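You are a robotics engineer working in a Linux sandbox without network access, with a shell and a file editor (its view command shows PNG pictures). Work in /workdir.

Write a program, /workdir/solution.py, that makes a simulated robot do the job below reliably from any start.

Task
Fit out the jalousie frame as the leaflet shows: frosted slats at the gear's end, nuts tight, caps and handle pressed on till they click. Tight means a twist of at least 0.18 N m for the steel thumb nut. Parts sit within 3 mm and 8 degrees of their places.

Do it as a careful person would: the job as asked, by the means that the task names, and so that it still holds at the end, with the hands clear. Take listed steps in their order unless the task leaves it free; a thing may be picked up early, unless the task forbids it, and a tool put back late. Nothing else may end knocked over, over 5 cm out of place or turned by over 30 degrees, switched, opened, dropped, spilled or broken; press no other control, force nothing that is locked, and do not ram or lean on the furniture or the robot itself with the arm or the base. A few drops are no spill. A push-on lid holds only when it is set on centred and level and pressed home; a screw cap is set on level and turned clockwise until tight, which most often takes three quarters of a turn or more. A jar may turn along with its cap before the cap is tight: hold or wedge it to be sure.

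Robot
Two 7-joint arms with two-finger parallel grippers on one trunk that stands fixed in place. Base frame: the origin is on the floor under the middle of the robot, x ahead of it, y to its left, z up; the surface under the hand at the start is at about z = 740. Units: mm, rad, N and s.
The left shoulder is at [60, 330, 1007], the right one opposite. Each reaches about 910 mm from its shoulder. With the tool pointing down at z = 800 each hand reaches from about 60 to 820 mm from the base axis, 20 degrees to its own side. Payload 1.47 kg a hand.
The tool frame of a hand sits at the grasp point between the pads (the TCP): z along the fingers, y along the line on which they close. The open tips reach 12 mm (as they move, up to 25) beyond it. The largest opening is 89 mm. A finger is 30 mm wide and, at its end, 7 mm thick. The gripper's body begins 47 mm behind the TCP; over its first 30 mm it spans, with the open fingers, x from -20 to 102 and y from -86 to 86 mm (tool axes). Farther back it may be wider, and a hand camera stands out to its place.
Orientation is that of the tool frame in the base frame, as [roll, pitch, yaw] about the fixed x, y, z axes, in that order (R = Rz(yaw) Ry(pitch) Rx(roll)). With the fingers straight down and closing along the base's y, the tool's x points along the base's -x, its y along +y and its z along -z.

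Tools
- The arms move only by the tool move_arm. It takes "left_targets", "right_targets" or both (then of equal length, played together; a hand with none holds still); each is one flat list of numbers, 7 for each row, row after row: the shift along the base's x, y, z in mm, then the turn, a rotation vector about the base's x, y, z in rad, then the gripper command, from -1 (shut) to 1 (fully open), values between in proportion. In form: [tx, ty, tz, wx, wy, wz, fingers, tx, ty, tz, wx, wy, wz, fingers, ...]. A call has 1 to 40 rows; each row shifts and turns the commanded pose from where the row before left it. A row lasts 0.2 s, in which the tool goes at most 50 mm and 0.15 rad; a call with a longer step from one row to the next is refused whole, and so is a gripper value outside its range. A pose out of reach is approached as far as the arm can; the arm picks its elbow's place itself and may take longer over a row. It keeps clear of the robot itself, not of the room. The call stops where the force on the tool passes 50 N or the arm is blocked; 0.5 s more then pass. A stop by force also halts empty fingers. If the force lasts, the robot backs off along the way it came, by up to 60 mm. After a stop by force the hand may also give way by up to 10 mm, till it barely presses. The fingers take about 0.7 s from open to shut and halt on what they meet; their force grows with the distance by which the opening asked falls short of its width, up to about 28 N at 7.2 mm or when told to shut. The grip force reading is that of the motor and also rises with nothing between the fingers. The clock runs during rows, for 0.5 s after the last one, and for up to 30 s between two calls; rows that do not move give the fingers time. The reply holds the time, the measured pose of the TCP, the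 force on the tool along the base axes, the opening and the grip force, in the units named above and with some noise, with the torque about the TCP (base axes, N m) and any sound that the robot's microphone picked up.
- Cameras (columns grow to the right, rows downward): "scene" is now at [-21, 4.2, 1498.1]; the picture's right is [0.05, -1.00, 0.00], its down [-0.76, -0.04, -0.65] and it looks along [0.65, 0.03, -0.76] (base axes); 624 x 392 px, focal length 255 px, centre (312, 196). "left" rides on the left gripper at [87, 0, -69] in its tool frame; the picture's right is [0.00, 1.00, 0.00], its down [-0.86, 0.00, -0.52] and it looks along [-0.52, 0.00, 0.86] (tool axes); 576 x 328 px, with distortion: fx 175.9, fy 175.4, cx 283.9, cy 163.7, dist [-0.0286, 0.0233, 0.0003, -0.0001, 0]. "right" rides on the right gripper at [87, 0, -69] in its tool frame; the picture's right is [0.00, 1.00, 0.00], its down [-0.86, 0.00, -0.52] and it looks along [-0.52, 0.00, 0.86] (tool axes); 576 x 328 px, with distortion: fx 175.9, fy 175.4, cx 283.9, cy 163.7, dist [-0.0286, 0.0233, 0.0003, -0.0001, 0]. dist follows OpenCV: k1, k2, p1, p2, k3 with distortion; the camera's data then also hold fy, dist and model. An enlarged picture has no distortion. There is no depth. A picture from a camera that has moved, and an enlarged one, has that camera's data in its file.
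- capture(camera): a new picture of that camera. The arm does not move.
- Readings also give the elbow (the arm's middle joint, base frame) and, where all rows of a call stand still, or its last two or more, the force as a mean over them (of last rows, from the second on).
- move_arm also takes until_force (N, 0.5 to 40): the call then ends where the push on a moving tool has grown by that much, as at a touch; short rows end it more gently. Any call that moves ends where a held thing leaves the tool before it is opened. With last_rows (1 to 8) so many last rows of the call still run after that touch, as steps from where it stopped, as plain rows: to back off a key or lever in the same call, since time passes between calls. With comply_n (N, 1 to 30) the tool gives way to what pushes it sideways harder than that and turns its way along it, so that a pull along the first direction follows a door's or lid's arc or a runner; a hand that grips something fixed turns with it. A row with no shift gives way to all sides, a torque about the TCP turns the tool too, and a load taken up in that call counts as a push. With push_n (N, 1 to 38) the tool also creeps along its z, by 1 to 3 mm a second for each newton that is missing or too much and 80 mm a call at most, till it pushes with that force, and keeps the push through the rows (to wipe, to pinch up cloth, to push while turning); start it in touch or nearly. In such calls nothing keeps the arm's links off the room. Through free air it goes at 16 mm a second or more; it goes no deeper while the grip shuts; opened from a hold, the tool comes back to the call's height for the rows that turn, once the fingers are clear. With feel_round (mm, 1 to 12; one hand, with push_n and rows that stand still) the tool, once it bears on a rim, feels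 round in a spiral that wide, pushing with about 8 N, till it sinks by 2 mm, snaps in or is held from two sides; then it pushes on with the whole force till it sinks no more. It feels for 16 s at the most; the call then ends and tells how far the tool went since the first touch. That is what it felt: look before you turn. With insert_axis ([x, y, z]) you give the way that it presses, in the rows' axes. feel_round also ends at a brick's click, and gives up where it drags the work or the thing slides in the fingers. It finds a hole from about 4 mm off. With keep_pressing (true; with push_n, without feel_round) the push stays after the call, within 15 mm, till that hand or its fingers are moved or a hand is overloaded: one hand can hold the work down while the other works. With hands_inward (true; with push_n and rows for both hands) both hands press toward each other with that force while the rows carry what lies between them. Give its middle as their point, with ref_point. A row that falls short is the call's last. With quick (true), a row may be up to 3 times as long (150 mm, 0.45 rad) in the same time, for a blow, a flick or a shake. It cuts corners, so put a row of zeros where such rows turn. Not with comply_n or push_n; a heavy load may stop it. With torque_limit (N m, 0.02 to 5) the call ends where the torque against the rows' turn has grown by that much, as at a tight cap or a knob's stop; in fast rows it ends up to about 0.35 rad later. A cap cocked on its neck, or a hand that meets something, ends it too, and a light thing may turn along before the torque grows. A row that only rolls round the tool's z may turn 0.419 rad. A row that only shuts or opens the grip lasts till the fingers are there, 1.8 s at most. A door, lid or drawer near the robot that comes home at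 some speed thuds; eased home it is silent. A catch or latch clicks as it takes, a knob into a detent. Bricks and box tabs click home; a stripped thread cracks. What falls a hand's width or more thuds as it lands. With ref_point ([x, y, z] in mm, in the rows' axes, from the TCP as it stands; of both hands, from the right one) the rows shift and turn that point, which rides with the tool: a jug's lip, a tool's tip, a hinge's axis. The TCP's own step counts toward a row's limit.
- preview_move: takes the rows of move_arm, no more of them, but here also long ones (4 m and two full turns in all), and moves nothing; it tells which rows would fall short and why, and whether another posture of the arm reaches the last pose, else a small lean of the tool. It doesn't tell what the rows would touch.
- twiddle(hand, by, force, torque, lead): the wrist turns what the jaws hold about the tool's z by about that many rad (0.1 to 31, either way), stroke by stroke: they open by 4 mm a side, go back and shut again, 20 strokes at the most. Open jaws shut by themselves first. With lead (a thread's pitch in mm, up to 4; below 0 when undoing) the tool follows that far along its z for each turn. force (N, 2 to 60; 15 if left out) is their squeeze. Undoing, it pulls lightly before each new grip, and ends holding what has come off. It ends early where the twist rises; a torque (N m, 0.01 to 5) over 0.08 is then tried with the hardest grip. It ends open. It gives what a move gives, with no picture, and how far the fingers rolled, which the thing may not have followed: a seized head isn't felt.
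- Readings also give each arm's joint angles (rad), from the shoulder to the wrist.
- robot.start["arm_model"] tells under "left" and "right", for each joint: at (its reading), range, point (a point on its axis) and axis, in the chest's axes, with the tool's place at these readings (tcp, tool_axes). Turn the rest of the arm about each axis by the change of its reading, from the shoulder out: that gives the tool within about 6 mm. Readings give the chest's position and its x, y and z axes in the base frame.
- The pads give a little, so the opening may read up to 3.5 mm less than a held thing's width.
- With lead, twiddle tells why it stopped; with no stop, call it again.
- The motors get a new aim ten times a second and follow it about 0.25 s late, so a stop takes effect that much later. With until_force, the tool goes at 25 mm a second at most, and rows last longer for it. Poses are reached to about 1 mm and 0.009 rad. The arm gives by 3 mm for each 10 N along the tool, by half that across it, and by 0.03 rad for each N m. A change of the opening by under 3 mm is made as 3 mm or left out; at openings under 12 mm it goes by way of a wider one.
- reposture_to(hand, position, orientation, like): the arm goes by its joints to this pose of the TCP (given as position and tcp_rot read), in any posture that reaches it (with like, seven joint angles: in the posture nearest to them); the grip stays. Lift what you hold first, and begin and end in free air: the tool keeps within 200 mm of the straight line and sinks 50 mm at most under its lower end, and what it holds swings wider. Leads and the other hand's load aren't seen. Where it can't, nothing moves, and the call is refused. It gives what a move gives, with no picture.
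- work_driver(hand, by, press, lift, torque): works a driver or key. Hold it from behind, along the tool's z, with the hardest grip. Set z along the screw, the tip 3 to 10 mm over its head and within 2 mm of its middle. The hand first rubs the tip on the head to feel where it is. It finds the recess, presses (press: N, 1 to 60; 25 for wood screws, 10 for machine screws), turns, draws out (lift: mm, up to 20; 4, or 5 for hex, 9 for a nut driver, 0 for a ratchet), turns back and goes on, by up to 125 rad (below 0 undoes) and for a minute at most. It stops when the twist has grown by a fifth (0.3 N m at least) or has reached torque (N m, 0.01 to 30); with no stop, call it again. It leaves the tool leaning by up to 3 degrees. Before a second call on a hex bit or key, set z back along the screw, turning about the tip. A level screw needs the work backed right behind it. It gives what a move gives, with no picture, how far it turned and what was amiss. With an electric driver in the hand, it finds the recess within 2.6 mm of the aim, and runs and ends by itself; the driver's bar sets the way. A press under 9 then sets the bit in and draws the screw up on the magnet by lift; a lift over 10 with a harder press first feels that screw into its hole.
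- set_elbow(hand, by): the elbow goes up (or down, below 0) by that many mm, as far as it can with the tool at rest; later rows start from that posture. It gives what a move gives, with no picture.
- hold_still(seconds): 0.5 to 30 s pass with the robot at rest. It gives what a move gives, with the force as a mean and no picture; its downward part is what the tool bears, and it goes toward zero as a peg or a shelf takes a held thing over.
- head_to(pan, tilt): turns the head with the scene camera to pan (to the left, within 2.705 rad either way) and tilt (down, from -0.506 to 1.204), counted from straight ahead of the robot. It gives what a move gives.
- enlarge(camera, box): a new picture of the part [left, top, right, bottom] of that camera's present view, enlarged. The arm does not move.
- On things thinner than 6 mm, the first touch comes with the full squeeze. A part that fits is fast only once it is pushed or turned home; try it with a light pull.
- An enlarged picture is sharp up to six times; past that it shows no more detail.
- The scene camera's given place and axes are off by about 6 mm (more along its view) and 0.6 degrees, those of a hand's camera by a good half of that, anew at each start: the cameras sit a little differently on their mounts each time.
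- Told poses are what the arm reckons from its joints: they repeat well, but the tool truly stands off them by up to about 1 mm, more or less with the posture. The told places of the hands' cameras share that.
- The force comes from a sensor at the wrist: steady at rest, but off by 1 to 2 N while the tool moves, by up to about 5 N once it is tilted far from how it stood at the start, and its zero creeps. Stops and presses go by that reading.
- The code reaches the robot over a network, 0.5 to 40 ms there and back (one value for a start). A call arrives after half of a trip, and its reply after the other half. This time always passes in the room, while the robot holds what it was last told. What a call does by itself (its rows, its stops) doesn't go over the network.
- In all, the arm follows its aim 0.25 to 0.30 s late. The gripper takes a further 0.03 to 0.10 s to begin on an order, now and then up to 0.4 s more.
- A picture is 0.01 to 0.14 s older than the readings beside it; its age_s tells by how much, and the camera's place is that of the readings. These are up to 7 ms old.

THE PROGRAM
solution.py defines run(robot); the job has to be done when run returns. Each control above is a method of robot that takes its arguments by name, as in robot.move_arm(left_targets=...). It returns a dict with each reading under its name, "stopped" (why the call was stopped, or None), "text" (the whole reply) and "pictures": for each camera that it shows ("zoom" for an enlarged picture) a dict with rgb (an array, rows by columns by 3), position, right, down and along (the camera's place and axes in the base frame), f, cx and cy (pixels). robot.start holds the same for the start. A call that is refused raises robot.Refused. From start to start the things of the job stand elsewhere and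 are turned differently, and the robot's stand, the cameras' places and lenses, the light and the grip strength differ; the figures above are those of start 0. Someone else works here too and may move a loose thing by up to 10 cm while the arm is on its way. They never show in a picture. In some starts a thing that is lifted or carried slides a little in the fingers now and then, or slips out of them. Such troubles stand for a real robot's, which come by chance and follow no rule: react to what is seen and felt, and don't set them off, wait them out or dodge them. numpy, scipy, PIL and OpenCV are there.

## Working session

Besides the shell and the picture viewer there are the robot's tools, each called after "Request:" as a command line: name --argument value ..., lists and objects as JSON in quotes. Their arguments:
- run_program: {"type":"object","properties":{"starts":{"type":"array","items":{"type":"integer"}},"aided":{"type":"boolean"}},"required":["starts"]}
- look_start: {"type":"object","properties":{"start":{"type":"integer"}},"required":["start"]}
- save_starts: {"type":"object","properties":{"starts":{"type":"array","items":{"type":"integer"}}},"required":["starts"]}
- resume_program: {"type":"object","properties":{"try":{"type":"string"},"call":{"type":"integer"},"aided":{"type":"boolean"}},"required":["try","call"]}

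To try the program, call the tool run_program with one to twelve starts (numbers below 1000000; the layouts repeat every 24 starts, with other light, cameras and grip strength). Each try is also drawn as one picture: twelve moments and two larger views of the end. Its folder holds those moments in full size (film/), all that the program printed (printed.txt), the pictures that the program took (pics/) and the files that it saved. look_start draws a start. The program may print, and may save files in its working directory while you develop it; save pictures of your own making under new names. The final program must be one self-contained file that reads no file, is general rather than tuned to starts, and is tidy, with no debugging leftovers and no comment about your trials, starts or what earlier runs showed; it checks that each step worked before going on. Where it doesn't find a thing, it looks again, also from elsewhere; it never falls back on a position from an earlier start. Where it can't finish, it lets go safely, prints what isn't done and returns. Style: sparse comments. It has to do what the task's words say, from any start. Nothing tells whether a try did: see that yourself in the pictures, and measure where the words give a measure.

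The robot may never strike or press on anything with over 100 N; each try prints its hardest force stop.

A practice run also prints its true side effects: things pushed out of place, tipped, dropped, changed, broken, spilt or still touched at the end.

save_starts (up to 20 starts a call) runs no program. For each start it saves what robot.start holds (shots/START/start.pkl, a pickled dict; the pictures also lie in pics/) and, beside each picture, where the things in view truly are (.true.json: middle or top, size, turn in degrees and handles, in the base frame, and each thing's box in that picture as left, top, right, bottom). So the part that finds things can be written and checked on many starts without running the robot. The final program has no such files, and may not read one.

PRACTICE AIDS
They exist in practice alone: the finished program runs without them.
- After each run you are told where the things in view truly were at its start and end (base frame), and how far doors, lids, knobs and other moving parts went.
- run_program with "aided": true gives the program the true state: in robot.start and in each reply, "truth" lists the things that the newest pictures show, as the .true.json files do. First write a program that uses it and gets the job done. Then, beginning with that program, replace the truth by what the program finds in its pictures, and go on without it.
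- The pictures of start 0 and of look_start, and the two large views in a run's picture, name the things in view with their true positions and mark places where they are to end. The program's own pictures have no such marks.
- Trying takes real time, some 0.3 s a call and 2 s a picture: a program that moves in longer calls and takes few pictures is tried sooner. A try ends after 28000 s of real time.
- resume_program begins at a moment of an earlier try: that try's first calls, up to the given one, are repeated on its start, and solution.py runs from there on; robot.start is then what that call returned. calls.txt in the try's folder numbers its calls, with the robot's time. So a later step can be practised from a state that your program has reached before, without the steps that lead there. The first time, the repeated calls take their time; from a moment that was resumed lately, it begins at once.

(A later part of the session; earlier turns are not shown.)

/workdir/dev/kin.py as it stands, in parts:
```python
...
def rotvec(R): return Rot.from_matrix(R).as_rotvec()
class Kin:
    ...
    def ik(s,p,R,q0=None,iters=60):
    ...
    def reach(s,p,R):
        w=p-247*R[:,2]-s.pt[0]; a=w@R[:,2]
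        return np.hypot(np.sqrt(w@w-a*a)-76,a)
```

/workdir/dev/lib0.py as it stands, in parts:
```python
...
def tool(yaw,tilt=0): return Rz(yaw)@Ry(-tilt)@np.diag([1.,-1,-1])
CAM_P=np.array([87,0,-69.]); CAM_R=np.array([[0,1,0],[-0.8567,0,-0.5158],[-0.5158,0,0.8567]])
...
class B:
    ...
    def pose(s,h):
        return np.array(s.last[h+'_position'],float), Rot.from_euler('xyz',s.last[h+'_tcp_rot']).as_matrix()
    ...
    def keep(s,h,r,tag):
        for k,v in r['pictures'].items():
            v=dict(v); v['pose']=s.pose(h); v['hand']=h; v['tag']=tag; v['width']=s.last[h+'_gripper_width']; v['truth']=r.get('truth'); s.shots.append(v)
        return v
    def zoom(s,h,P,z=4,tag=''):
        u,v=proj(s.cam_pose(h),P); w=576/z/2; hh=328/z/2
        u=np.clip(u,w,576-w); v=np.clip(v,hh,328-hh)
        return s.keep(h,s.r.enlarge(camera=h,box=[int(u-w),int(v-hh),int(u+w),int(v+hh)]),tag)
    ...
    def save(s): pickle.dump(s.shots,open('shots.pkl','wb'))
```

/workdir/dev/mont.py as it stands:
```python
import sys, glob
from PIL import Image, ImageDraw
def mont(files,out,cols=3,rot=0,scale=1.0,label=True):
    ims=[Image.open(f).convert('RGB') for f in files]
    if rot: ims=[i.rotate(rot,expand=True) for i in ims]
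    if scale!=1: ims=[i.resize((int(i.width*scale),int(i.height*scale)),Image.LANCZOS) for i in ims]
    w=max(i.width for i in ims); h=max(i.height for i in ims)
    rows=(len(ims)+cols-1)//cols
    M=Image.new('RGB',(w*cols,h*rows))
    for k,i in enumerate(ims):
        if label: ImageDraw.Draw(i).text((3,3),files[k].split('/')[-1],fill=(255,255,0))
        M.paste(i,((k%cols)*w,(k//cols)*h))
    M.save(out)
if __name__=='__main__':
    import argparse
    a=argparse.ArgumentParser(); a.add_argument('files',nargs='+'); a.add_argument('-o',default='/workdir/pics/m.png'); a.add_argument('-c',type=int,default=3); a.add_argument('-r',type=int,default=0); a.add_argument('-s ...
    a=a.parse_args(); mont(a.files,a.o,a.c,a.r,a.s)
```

View /workdir/pics/m.png

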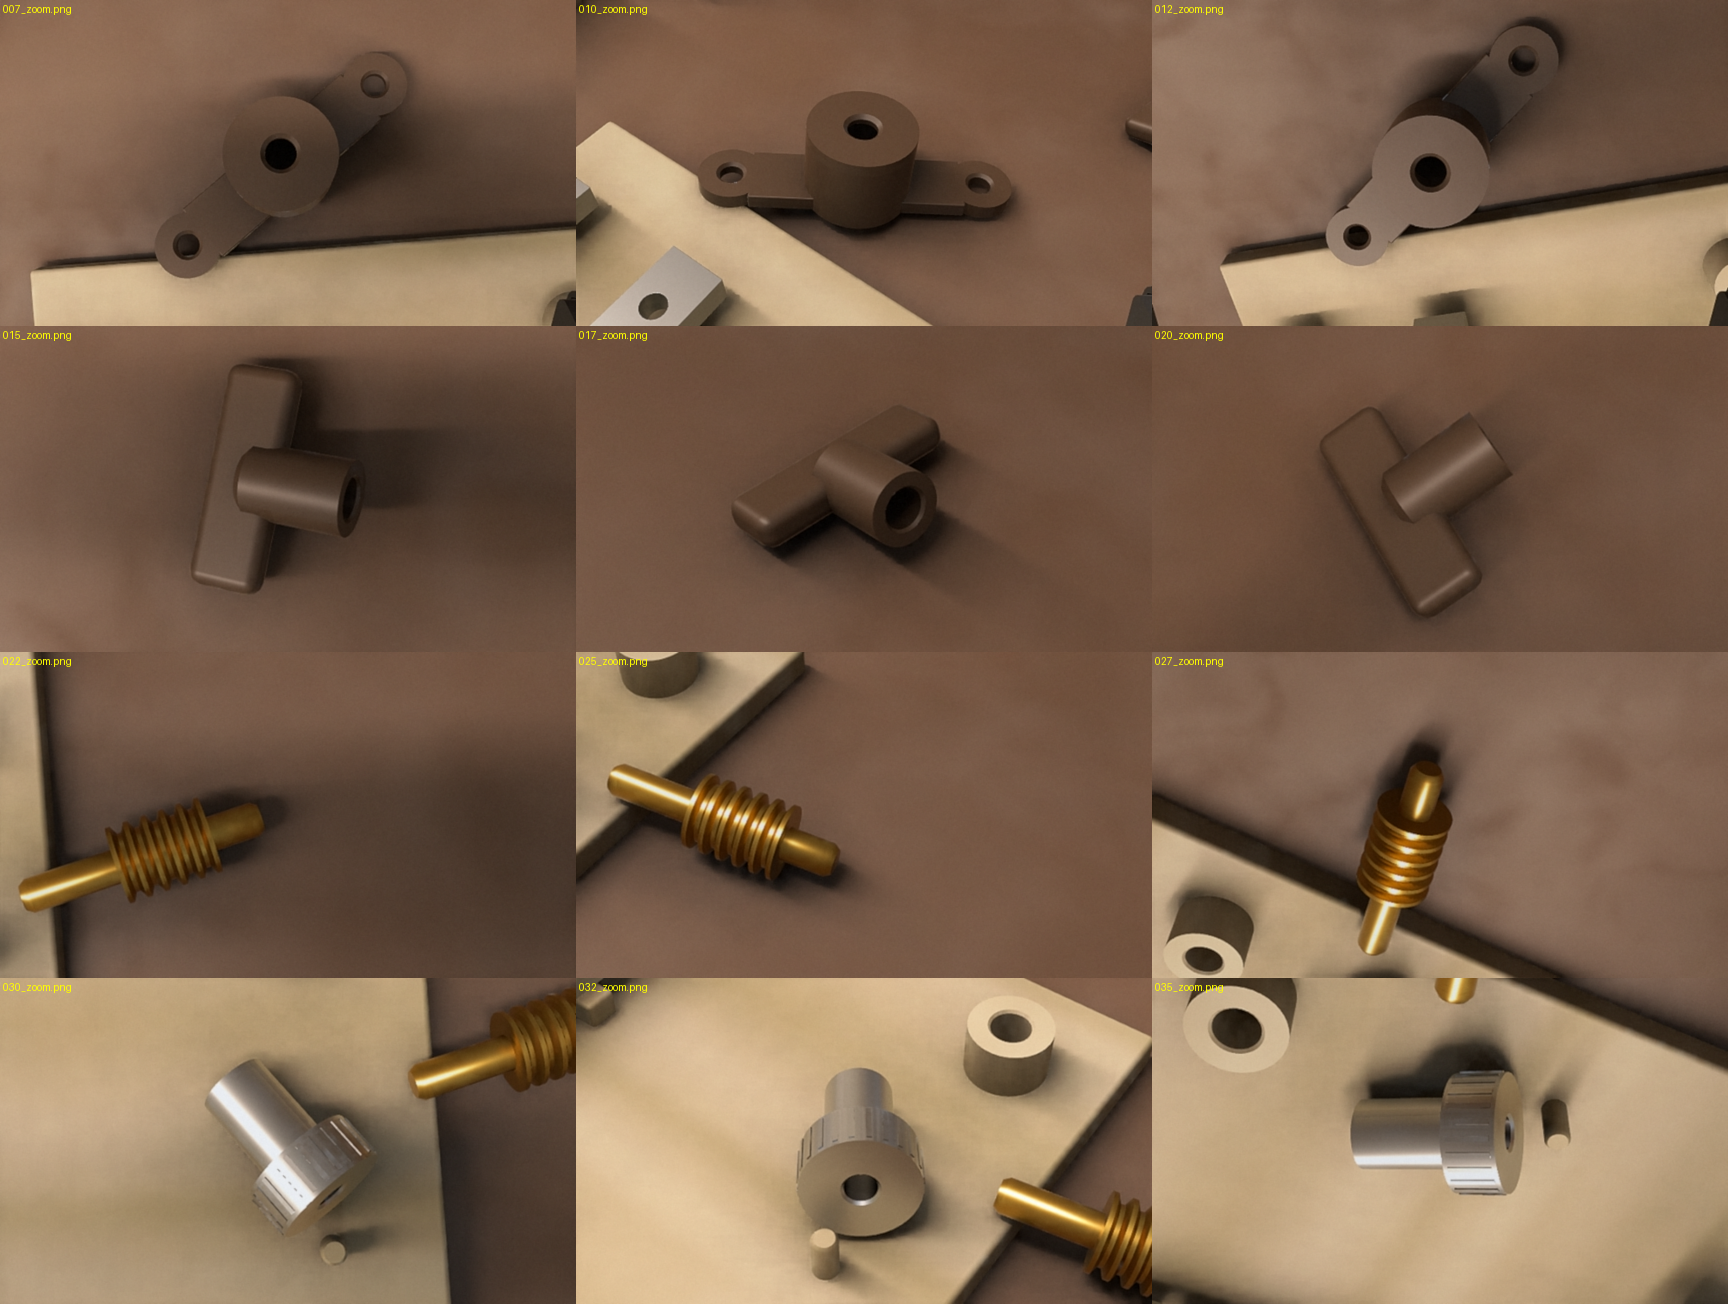

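View /workdir/pics/m2.png

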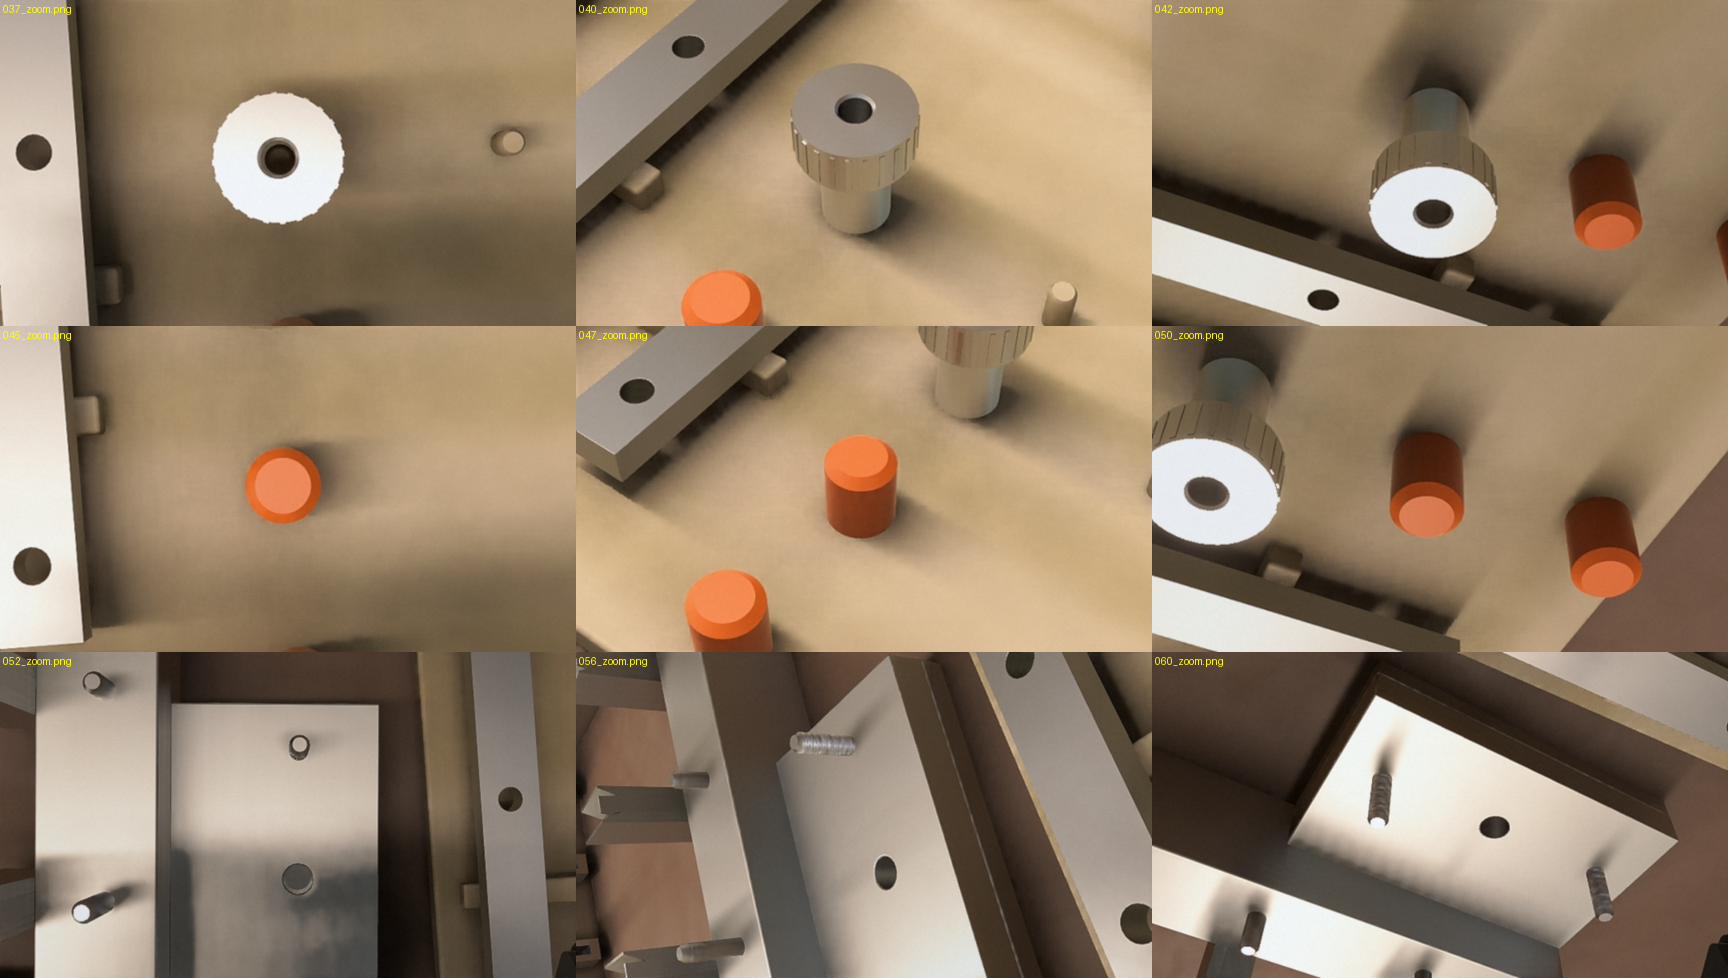

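```bash
cd /workdir; which gcc cc; pip list 2>/dev/null | head -30; cat >> dev/lib0.py <<'EOF'
    def repo(s,h,p,R):
        q,e=s.k[h].ik(np.array(p,float),R); t0=s.last['t']
        try: s.last=s.r.reposture_to(hand=h,position=[float(x) for x in p],orientation=[float(x) for x in Rot.from_matrix(R).as_euler('xyz')],like=[float(x) for x in q])
        except s.r.Refused as e: print('refused',e); return
        p1,R1=s.pose(h)
        print(h,'repo',np.round(p),'err',np.round(p1-p,1),np.round(rotvec(R1@R.T),3),'reach %.0f'%s.k[h].reach(np.array(p),R),np.round(q,2),s.last[h+'_joint angles'],s.last['stopped'],'dt %.1f'%(s.last['t']-t0))
    def view2(s,h,P,dist,yaw,tilt,z=4,tag=''):
        R=tool(yaw,tilt); P=np.array(P,float)
        s.repo(h,P-R@(CAM_P+dist*CAM_R[2]),R)
        return s.zoom(h,P,z,tag)
EOF
cat dev/kin.py dev/lib0.py > solution.py; cat >> solution.py <<'EOF'
def run(robot):
    b=B(robot)
    b.repo('left',[400,400,1050],tool(0,0))
    b.repo('right',[400,-400,1050],tool(0,0))
    print(b.last['text'])
    b.keep('right',robot.capture(camera='scene'),'scene')
    for h,sg in (('right',-1),('left',1)):
        for P,dist,yaw,tilt in (([650,50,770],330,0,31),([650,50,770],330,180,0),([650,50,770],330,-90*sg,0),([650,50,770],330,90*sg,0)):
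            b.view2(h,P,dist,yaw*D,tilt*D,1.6,'frame')
            for x in (570,730):
                for y in (-90,180):
                    b.zoom(h,[x,y,770],4,'frame')
        if h=='right':
            b.view2(h,[630,-265,750],330,0,31*D,2,'board')
            b.view2(h,[630,-265,750],330,180*D,0,2,'board')
            b.view2(h,[630,-265,750],330,90*D,0,2,'board')
        else:
            b.view2(h,[650,420,790],330,0,31*D,2,'rack')
            b.view2(h,[650,420,790],330,180*D,0,2,'rack')
            b.view2(h,[650,420,790],330,90*D,0,2,'rack')
        b.repo(h,[400,400*sg,1050],tool(0,0))
    b.save()
EOF
```

```text
which: no gcc in (/usr/local/sbin:/usr/local/bin:/usr/sbin:/usr/bin:/sbin:/bin)
which: no cc in (/usr/local/sbin:/usr/local/bin:/usr/sbin:/usr/bin:/sbin:/bin)
```

Request:
run_program --starts '[0]'

```text
start 0: the program ran to its end; ended at 61 s after 65 calls; force stops 0; side effects: none; picture: runs/006_start0/film.png
truly, at the start (base frame, mm): frosted glass slat middle [623.0, 419.0, 789.0], turned -92.0 degrees; frosted glass slat middle [723.0, 416.0, 789.0], turned -92.0 degrees; green glass slat middle [573.0, 420.0, 789.0], turned -92.0 degrees; green glass slat middle [673.0, 418.0, 789.0], turned -92.0 degrees; link bar middle [625.0, -187.0, 760.0], turned -86.0 degrees; link bar middle [629.0, -239.0, 760.0], turned -86.0 degrees; worm spindle middle [726.0, -412.0, 768.0], turned -57.0 degrees; gear housing middle [794.0, -238.0, 758.0], turned -139.0 degrees; keeper cap middle [555.0, -296.0, 758.0], turned -86.0 degrees; keeper cap middle [513.0, -299.0, 758.0], turned -86.0 degrees; keeper cap middle [651.0, -465.0, 749.0], turned 167.0 degrees; keeper cap middle [487.0, -453.0, 749.0], turned -136.0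 degrees; steel thumb nut middle [598.0, -293.0, 765.0], turned -86.0 degrees; steel thumb nut middle [695.0, -326.0, 760.0], turned -20.0 degrees; tee handle middle [894.0, -311.0, 750.0], turned 169.0 degrees
truly, at the end (base frame, mm): frosted glass slat middle [623.0, 419.0, 789.0], turned -92.0 degrees; frosted glass slat middle [723.0, 416.0, 789.0], turned -92.0 degrees; green glass slat middle [573.0, 420.0, 789.0], turned -92.0 degrees; green glass slat middle [673.0, 418.0, 789.0], turned -92.0 degrees; link bar middle [625.0, -187.0, 760.0], turned -86.0 degrees; link bar middle [629.0, -239.0, 760.0], turned -86.0 degrees; worm spindle middle [726.0, -412.0, 768.0], turned -57.0 degrees; gear housing middle [794.0, -238.0, 758.0], turned -139.0 degrees; keeper cap middle [555.0, -296.0, 758.0], turned -86.0 degrees; keeper cap middle [513.0, -299.0, 758.0], turned -86.0 degrees; keeper cap middle [651.0, -465.0, 749.0], turned 167.0 degrees; keeper cap middle [487.0, -453.0, 749.0], turned -136.0 degrees; steel thumb nut middle [598.0, -293.0, 765.0], turned -86.0 degrees; steel thumb nut middle [695.0, -326.0, 760.0], turned -20.0 degrees; tee handle middle [894.0, -311.0, 750.0], turned 169.0 degrees; slat holder middle [648.0, 418.0, 761.0], turned -92.0 degrees
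0.    -0.002  0.004] reach 601 [ 0.64  0.59  0.    1.18 -0.    1.38 -2.5 ] [0.59, 0.59, 0.084, 1.182, -0.049, 1.374, -2.475] None dt 5.7
refused it found no way there; nothing moved
right repo [650. -33. 984.] err [ 0.1  0.1 -0. ] [0.002 0.001 0.004] reach 626 [ 0.47  0.74 -0.    0.93  0.    1.47  2.04] [0.485, 0.737, -0.037, 0.939, 0.026, 1.466, 2.023] None dt 6.3
right repo [ 591. -265.  976.] err [ 0.  -0.4 -0. ] [0.005 0.002 0.001] reach 372 [ 0.13 -0.08  0.    2.33 -0.18  0.37  0.28] [0.143, -0.08, -0.017, 2.327, -0.176, 0.365, 0.276] None dt 3.0
right repo [ 547. -265.  964.] err [-0.1  0.  -0.2] [-0.002 -0.002 -0.004] reach 463 [ 0.13  0.08  0.    1.96  0.    1.11 -3.01] [0.159, 0.075, -0.026, 1.963, 0.0, 1.103, -3.005] None dt 4.5
right repo [ 630. -182.  964.] err [0.4 0.1 0.1] [-0.004  0.004  0.   ] reach 552 [ 0.25  0.41 -0.    1.51  0.    1.22 -1.32] [0.278, 0.414, -0.028, 1.503, 0.009, 1.229, -1.323] None dt 2.7
right repo [ 400 -400 1050] err [-0.2 -0.3  0. ] [ 0.002 -0.002  0.003] reach 397 [-0.2  -0.45  0.    2.23  0.    1.36 -0.2 ] [-0.194, -0.45, -0.009, 2.236, -0.003, 1.356, -0.204] None dt 2.1
left repo [611.  50. 996.] err [ 0.2 -0.1 -0.5] [-0.001  0.006 -0.003] reach 471 [ 0.58  0.19 -0.05  1.91 -0.45  0.62  0.84] [0.56, 0.188, -0.035, 1.904, -0.443, 0.621, 0.833] None dt 2.0
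left repo [567.  50. 984.] err [ 0.1 -0.  -0. ] [ 0.004 -0.002 -0.001] reach 551 [ 0.5   0.36  0.    1.52 -0.    1.26 -2.64] [0.476, 0.365, 0.037, 1.518, -0.019, 1.258, -2.625] None dt 4.9
refused it found no way there; nothing moved
left repo [650. 133. 984.] err [-0.5 -0.1 -0.4] [-0.003 -0.     0.   ] reach 590 [ 0.32  0.54 -0.    1.26  0.    1.34  1.89] [0.342, 0.534, -0.03, 1.267, 0.019, 1.34, 1.883] None dt 6.3
left repo [ 611.  420. 1016.] err [ 0.1  0.5 -0.1] [-0.001  0.     0.001] reach 411 [-0.18 -0.06  0.    2.17  0.19  0.5  -0.33] [-0.143, -0.058, -0.038, 2.176, 0.194, 0.496, -0.326] None dt 3.5
left repo [ 567.  420. 1004.] err [-0.3 -0.1  0.3] [-0.002  0.    -0.004] reach 502 [-0.18  0.13 -0.    1.78  0.    1.23  2.97] [-0.089, 0.129, -0.094, 1.778, 0.016, 1.234, 2.951] None dt 4.5
left repo [ 650.  503. 1004.] err [-0.5 -0.2 -0.1] [-0.002  0.002  0.003] reach 592 [-0.29  0.51  0.    1.25  0.    1.39  1.29] [-0.3, 0.506, 0.019, 1.25, -0.009, 1.388, 1.293] None dt 2.7
left repo [ 400  400 1050] err [-0.9  0.2  0.1] [0.004 0.    0.003] reach 397 [-0.2  -0.45 -0.    2.23  0.    1.36 -0.2 ] [-0.202, -0.452, 0.0, 2.236, -0.003, 1.358, -0.197] None dt 2.5
```

```bash
cd /workdir; cut -c1-220 runs/006_start0/printed.txt | grep -v "^left_\|^right_"; f=(runs/006_start0/pics/*zoom.png); echo ${#f[@]}; python3 dev/mont.py ${f[@]:0:10} ${f[@]:10:2} -c 3 -o pics/m.png
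```

```text
left repo [ 400  400 1050] err [ 0.2 -0.2  0. ] [-0.004 -0.002 -0.002] reach 397 [-0.2  -0.45 -0.    2.23  0.    1.36 -0.2 ] [-0.201, -0.45, -0.003, 2.234, 0.002, 1.356, -0.206] None dt 3.3
right repo [ 400 -400 1050] err [ 0.2 -0.1 -0.2] [-0.002  0.     0.   ] reach 397 [-0.2  -0.45  0.    2.23  0.    1.36 -0.2 ] [-0.202, -0.45, 0.002, 2.236, -0.002, 1.356, -0.202] None dt 3.6
t: 6.9
chest position: [-0.2, -0.1, 1006.9]
chest axes: [[1.0, 0.0, -0.0001], [0.0, 1.0, 0.0], [0.0001, 0.0, 1.0]]
head pan, tilt: [0.051, 0.867]
right repo [611.  50. 996.] err [ 0.2 -1.  -0.1] [0.001 0.002 0.003] reach 528 [ 0.76  0.38 -0.09  1.63 -0.45  0.75  0.95] [0.747, 0.379, -0.077, 1.632, -0.449, 0.749, 0.951] None dt 2.9
right repo [567.  50. 984.] err [-0.3 -0.  -0.2] [-0.    -0.002  0.004] reach 601 [ 0.64  0.59  0.    1.18 -0.    1.38 -2.5 ] [0.59, 0.59, 0.084, 1.182, -0.049, 1.374, -2.475] None dt 5.7
refused it found no way there; nothing moved
right repo [650. -33. 984.] err [ 0.1  0.1 -0. ] [0.002 0.001 0.004] reach 626 [ 0.47  0.74 -0.    0.93  0.    1.47  2.04] [0.485, 0.737, -0.037, 0.939, 0.026, 1.466, 2.023] None dt 6.3
right repo [ 591. -265.  976.] err [ 0.  -0.4 -0. ] [0.005 0.002 0.001] reach 372 [ 0.13 -0.08  0.    2.33 -0.18  0.37  0.28] [0.143, -0.08, -0.017, 2.327, -0.176, 0.365, 0.276] None dt 3.0
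right repo [ 547. -265.  964.] err [-0.1  0.  -0.2] [-0.002 -0.002 -0.004] reach 463 [ 0.13  0.08  0.    1.96  0.    1.11 -3.01] [0.159, 0.075, -0.026, 1.963, 0.0, 1.103, -3.005] None dt 4.5
right repo [ 630. -182.  964.] err [0.4 0.1 0.1] [-0.004  0.004  0.   ] reach 552 [ 0.25  0.41 -0.    1.51  0.    1.22 -1.32] [0.278, 0.414, -0.028, 1.503, 0.009, 1.229, -1.323] None dt 2.7
right repo [ 400 -400 1050] err [-0.2 -0.3  0. ] [ 0.002 -0.002  0.003] reach 397 [-0.2  -0.45  0.    2.23  0.    1.36 -0.2 ] [-0.194, -0.45, -0.009, 2.236, -0.003, 1.356, -0.204] None dt 2.1
left repo [611.  50. 996.] err [ 0.2 -0.1 -0.5] [-0.001  0.006 -0.003] reach 471 [ 0.58  0.19 -0.05  1.91 -0.45  0.62  0.84] [0.56, 0.188, -0.035, 1.904, -0.443, 0.621, 0.833] None dt 2.0
left repo [567.  50. 984.] err [ 0.1 -0.  -0. ] [ 0.004 -0.002 -0.001] reach 551 [ 0.5   0.36  0.    1.52 -0.    1.26 -2.64] [0.476, 0.365, 0.037, 1.518, -0.019, 1.258, -2.625] None dt 4.9
refused it found no way there; nothing moved
left repo [650. 133. 984.] err [-0.5 -0.1 -0.4] [-0.003 -0.     0.   ] reach 590 [ 0.32  0.54 -0.    1.26  0.    1.34  1.89] [0.342, 0.534, -0.03, 1.267, 0.019, 1.34, 1.883] None dt 6.3
left repo [ 611.  420. 1016.] err [ 0.1  0.5 -0.1] [-0.001  0.     0.001] reach 411 [-0.18 -0.06  0.    2.17  0.19  0.5  -0.33] [-0.143, -0.058, -0.038, 2.176, 0.194, 0.496, -0.326] None dt 3.5
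left repo [ 567.  420. 1004.] err [-0.3 -0.1  0.3] [-0.002  0.    -0.004] reach 502 [-0.18  0.13 -0.    1.78  0.    1.23  2.97] [-0.089, 0.129, -0.094, 1.778, 0.016, 1.234, 2.951] None dt 4.5
left repo [ 650.  503. 1004.] err [-0.5 -0.2 -0.1] [-0.002  0.002  0.003] reach 592 [-0.29  0.51  0.    1.25  0.    1.39  1.29] [-0.3, 0.506, 0.019, 1.25, -0.009, 1.388, 1.293] None dt 2.7
left repo [ 400  400 1050] err [-0.9  0.2  0.1] [0.004 0.    0.003] reach 397 [-0.2  -0.45 -0.    2.23  0.    1.36 -0.2 ] [-0.202, -0.452, 0.0, 2.236, -0.003, 1.358, -0.197] None dt 2.5
46
```

View /workdir/pics/m.png

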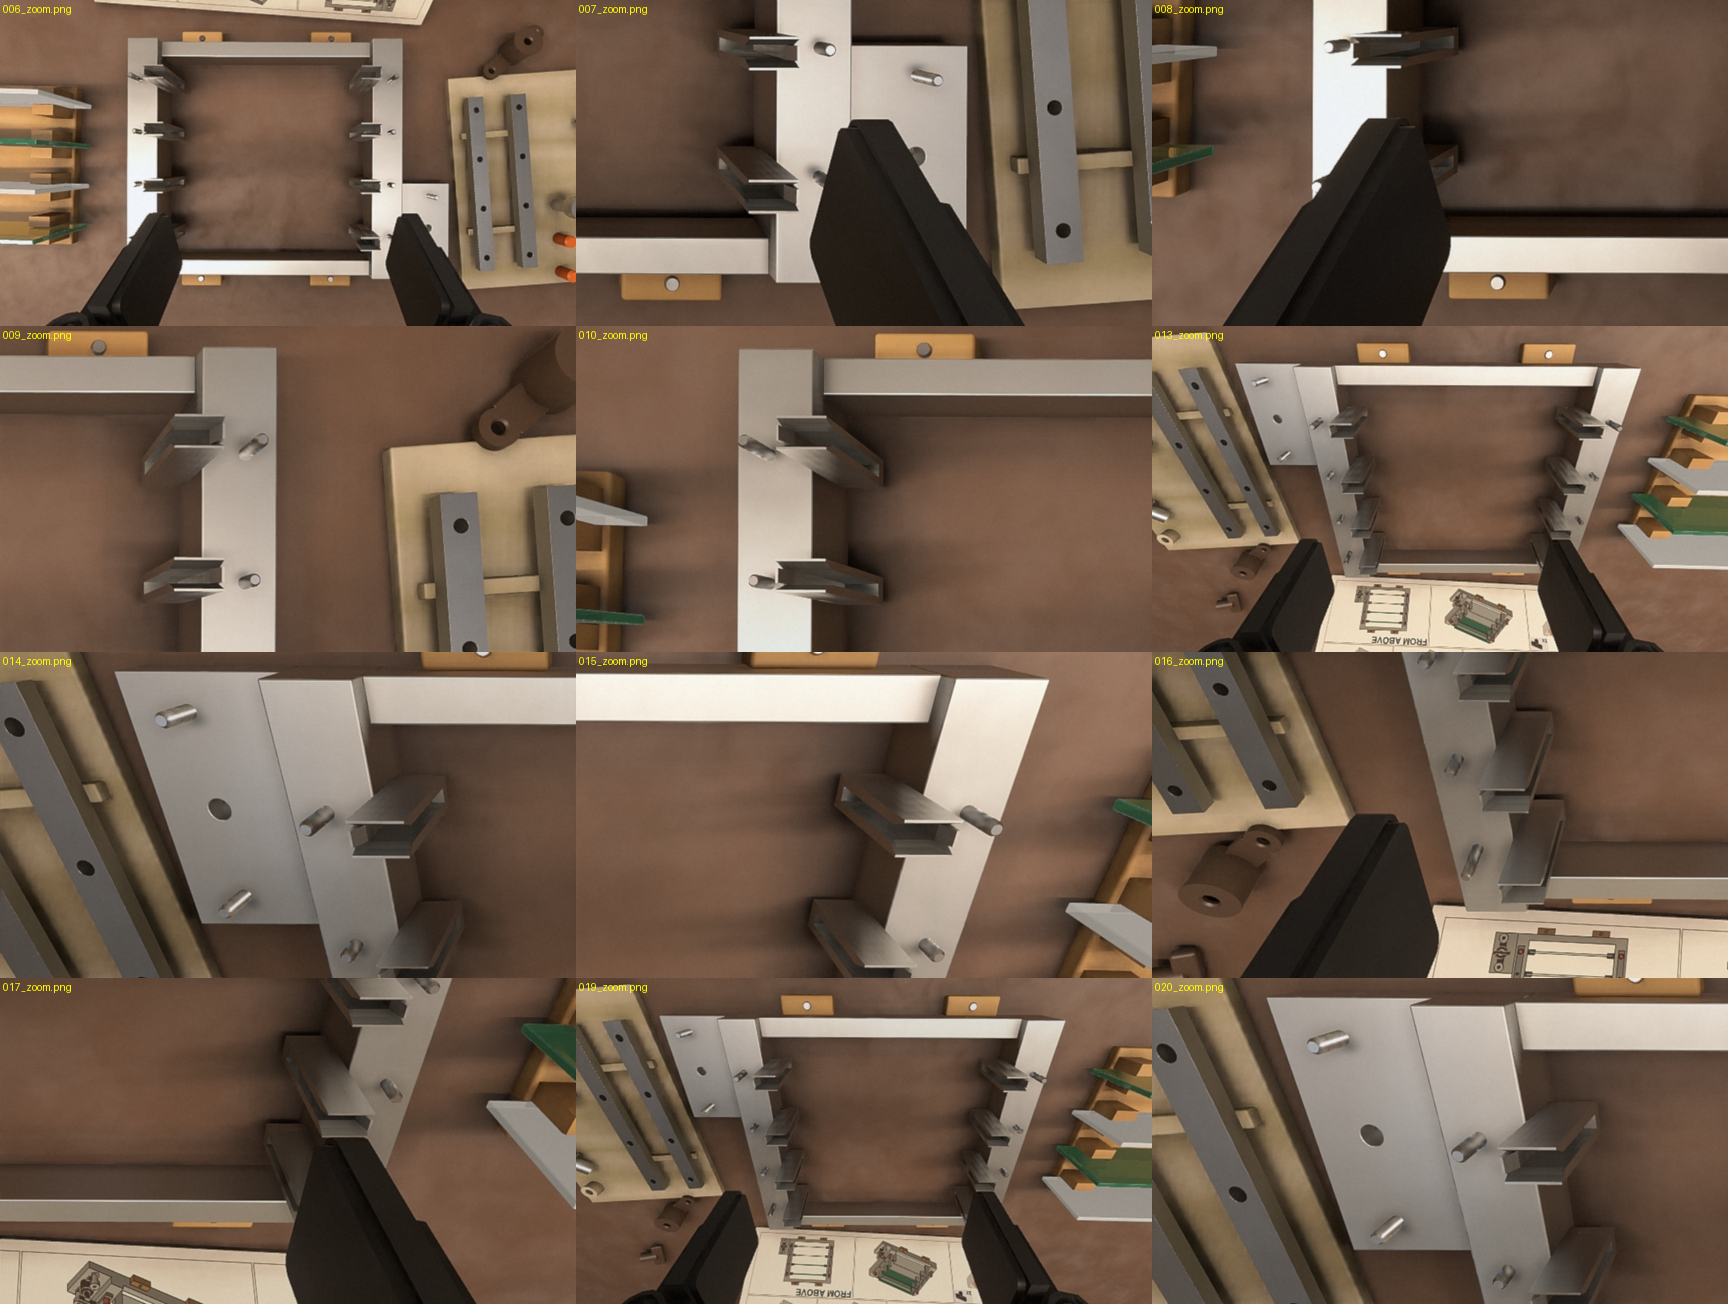

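```bash
cd /workdir; f=(runs/006_start0/pics/*zoom.png); python3 dev/mont.py ${f[@]:16:7} ${f[@]:43:3} ${f[@]:39:2} -c 3 -o pics/m2.png
```

```text
(no output)
```

View /workdir/pics/m2.png

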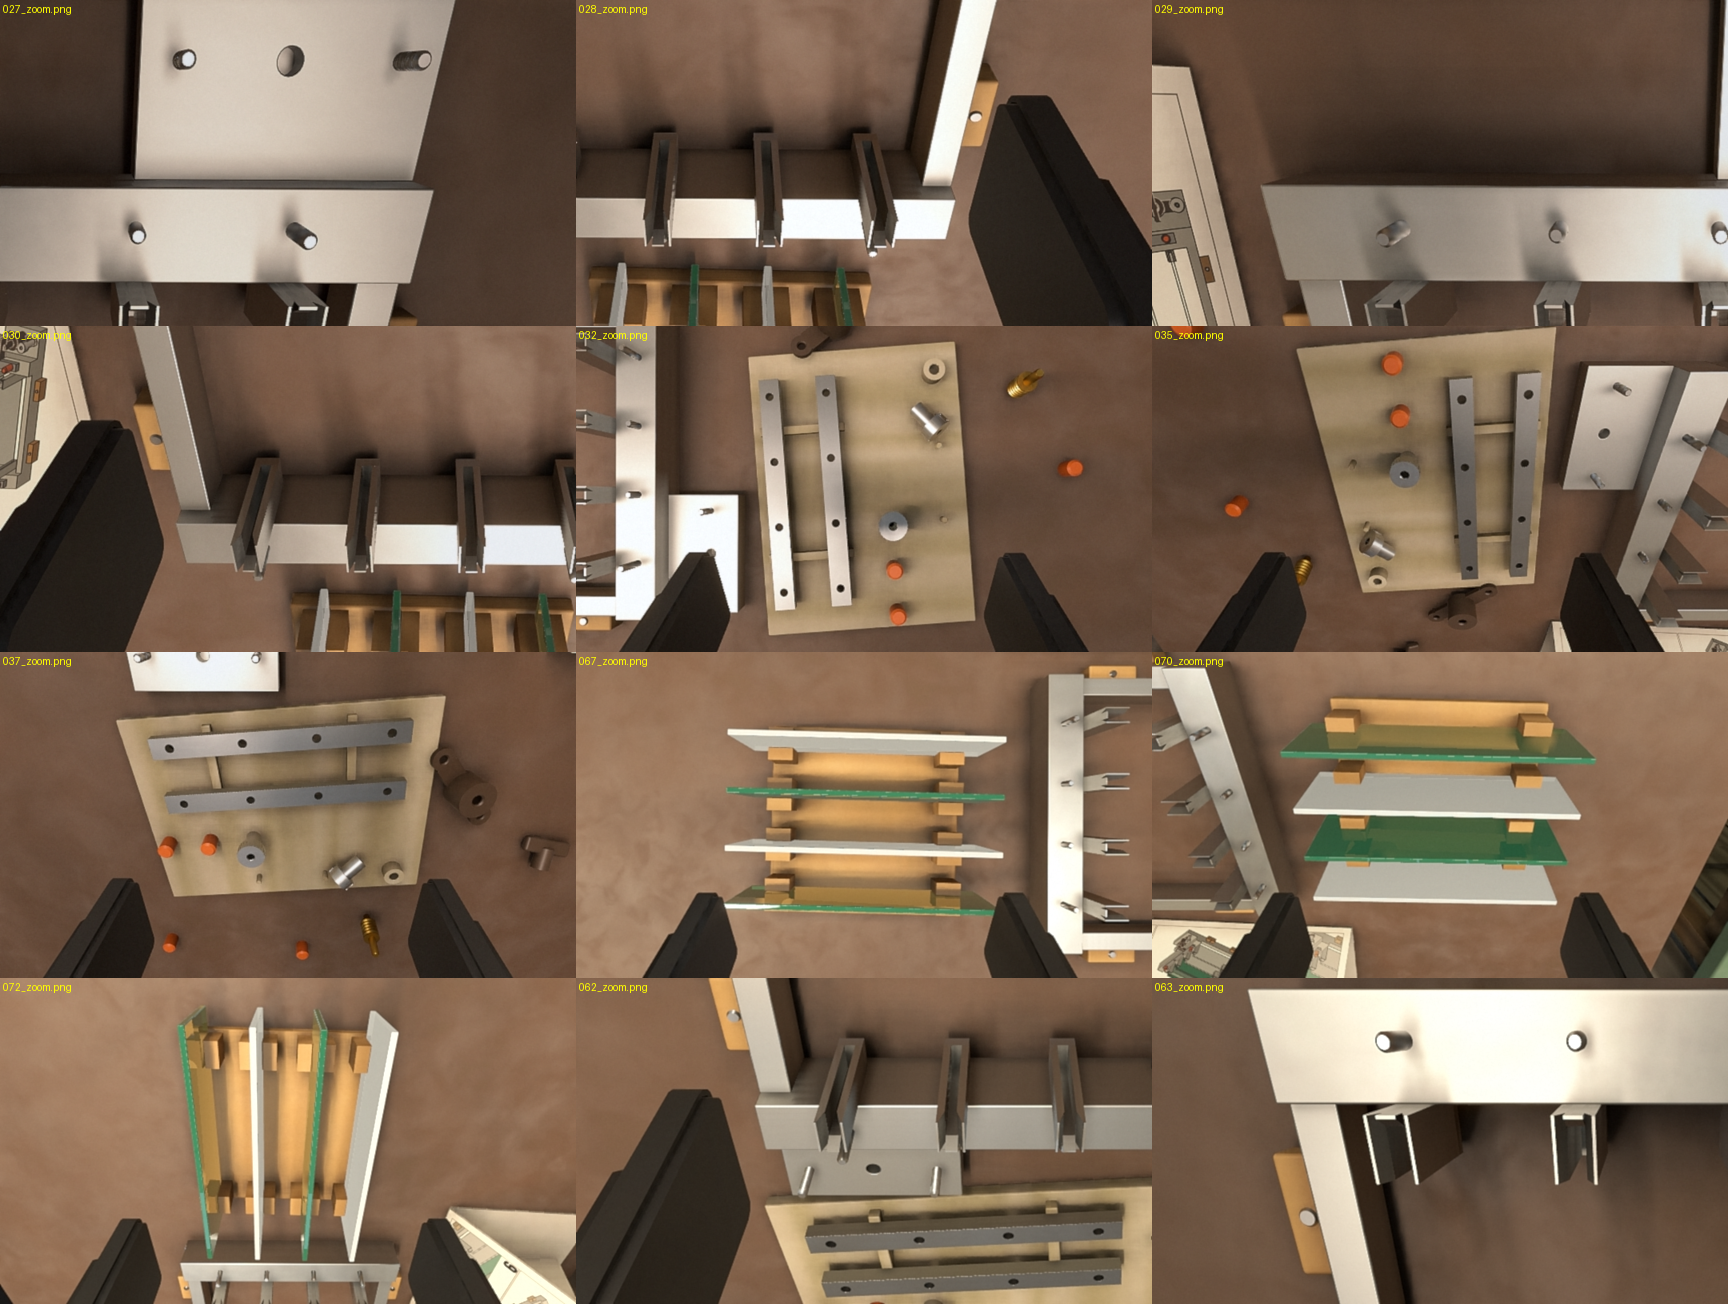

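```bash
cd /workdir; cat > dev/tri.py <<'EOF'
import numpy as np, json
np.set_printoptions(precision=1,suppress=True,linewidth=160)
def cam(run,n):
    import glob
    return {k:(np.array(v) if isinstance(v,list) else v) for k,v in json.load(open(glob.glob(f'/workdir/runs/{run:03d}_*/pics/{n:03d}_zoom.json')[0])).items()}
def ray(c,u,v):
    d=c['along']+c['right']*(u-c['cx'])/c['f']+c['down']*(v-c['cy'])/c['f']; return d/np.linalg.norm(d)
def tri(run,*obs):
    A=np.zeros((3,3));b=np.zeros(3)
    for n,u,v in obs:
        c=cam(run,n); d=ray(c,u%576,v%326); M=np.eye(3)-np.outer(d,d); A+=M; b+=M@c['position']
    return np.linalg.solve(A,b)
def onz(run,n,u,v,z):
    c=cam(run,n); d=ray(c,u%576,v%326); return c['position']+d*(z-c['position'][2])/d[2]
EOF
python3 - <<'EOF'
import sys; sys.path.insert(0,'dev')
from tri import *
print('jamb R near outer',tri(6,(6,402,278),(14,259,680),(27,433,190)))
print('jamb R near inner',tri(6,(6,372,278),(14,351,680),(27,411,283)))
print('jamb L near outer',tri(6,(15,1048,680),(28,945,238)))
print('jamb R far outer',tri(6,(9,276,348),(29,1262,185)))
print('jamb L far outer',tri(6,(10,738,350),(63,1248,990)))
print('hole',tri(6,(7,917,156),(14,219,809),(27,290,61)))
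print('stud far top',tri(6,(7,936,79),(14,227,911),(27,188,59)))
print('stud near top',tri(6,(14,161,720),(27,424,60)))
print('plate far outer',tri(6,(7,966,46),(14,202,923)))
print('plate near outer',onz(6,14,115,672,755))
print('pin long top',tri(6,(14,306,829),(27,310,241)))
print('pin short top',tri(6,(7,829,49),(27,138,236),(14,346,956)))
print('pin long L top',tri(6,(10,745,440),(63,1383,1042)))
print('pin short L top',tri(6,(10,754,580),(63,1576,1041)))
print('chan top inner near',tri(6,(10,826,447),(63,1418,1183)))
print('chan top inner far',tri(6,(10,826,417),(63,1379,1183)))
print('chan top outer near',tri(6,(10,778,447),(63,1408,1116)))
print('rail near top',tri(6,(14,371,723),(27,394,283)),tri(6,(14,362,676),(7,768,273)), tri(6,(15,929,722),(28,924,184)))
print('cleat screw',tri(6,(7,672,284),(13,1383,353)),tri(6,(8,1497,283),(13,1549,354),(28,975,117)))
print('cleat corner',tri(6,(7,720,299),(13,1406,343)),tri(6,(7,622,299),(13,1357,343)) ,tri(6,(7,622,299),(13,1406,343)))
print('chan bottom',onz(6,28,652,133,745),onz(6,28,679,133,745),onz(6,15,835,793,745))
print('board',[onz(6,32,u,v,749) for u,v in((749,357),(955,342),(975,620),(769,635))])
print('bar holes',[onz(6,32,u,v,765) for u,v in((769,397),(774,462),(779,527),(783,592),(825,392))])
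print('ring',tri(6,(32,934,369),(35,1378,580),(37,393,875)),'peg',tri(6,(32,945,519),(35,1351,465)),tri(6,(32,939,445),(37,341,890)))
print('rack',onz(6,70,1331,699,752),onz(6,70,1548,704,752),onz(6,67,775,728,752),tri(6,(67,767,895),(70,1359,721)),tri(6,(67,795,895),(70,1325,721)))
EOF
```

```text
jamb R near outer [516.1 -83.8 778.6]
jamb R near inner [515.9 -49.7 778.6]
jamb L near outer [517.3 233.4 778.8]
jamb R far outer [795.8 -83.7 775. ]
jamb L far outer [ 667.3  166.2 1008.5]
hole [ 570.  -124.4  758.8]
stud far top [ 610.  -124.6  776.1]
stud near top [ 530.5 -125.   778.7]
plate far outer [ 623.4 -148.6  759.7]
plate near outer [ 515.8 -153.6  755. ]
pin long top [565.6 -70.5 799.9]
pin short top [625.1 -69.8 789.9]
pin long L top [659.9 176.  962.5]
pin short L top [654.1 205.3 840. ]
chan top inner near [657.6 160.5 948.4]
chan top inner far [659.  158.5 966.2]
chan top outer near [658.6 170.2 952.6]
rail near top [527.7 -48.4 782.6] [515.3 -48.6 770. ] [533.3 198.3 769.2]
cleat screw [505.5  -4.2 759. ] [506.7 155.9 757.9]
cleat corner [500.5  -2.8 770.7] [503.    2.9 793.8] [497.2  19.2 757.2]
chan bottom [695.5 182.2 745. ] [679.1 182.2 745. ] [567.5 176.8 745. ]
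board [array([ 756.5, -154.7,  749. ]), array([ 770.6, -351.5,  749. ]), array([ 505. , -370.9,  749. ]), array([ 490.3, -173.6,  749. ])]
bar holes [array([ 714. , -178.2,  765. ]), array([ 654.9, -182.8,  765. ]), array([ 595.6, -187.3,  765. ]), array([ 536.3, -190.9,  765. ]), array([ 718.5, -229.2,  765. ])]
ring [ 739.3 -331.5  759.8] peg [ 601.8 -343.4  753.8] [ 674.2 -328.   785.5]
rack [549.  321.1 752. ] [554.2 516.6 752. ] [741.8 513.7 752. ] [562.7 428.8 931.7] [561.7 415.3 932.9]
```

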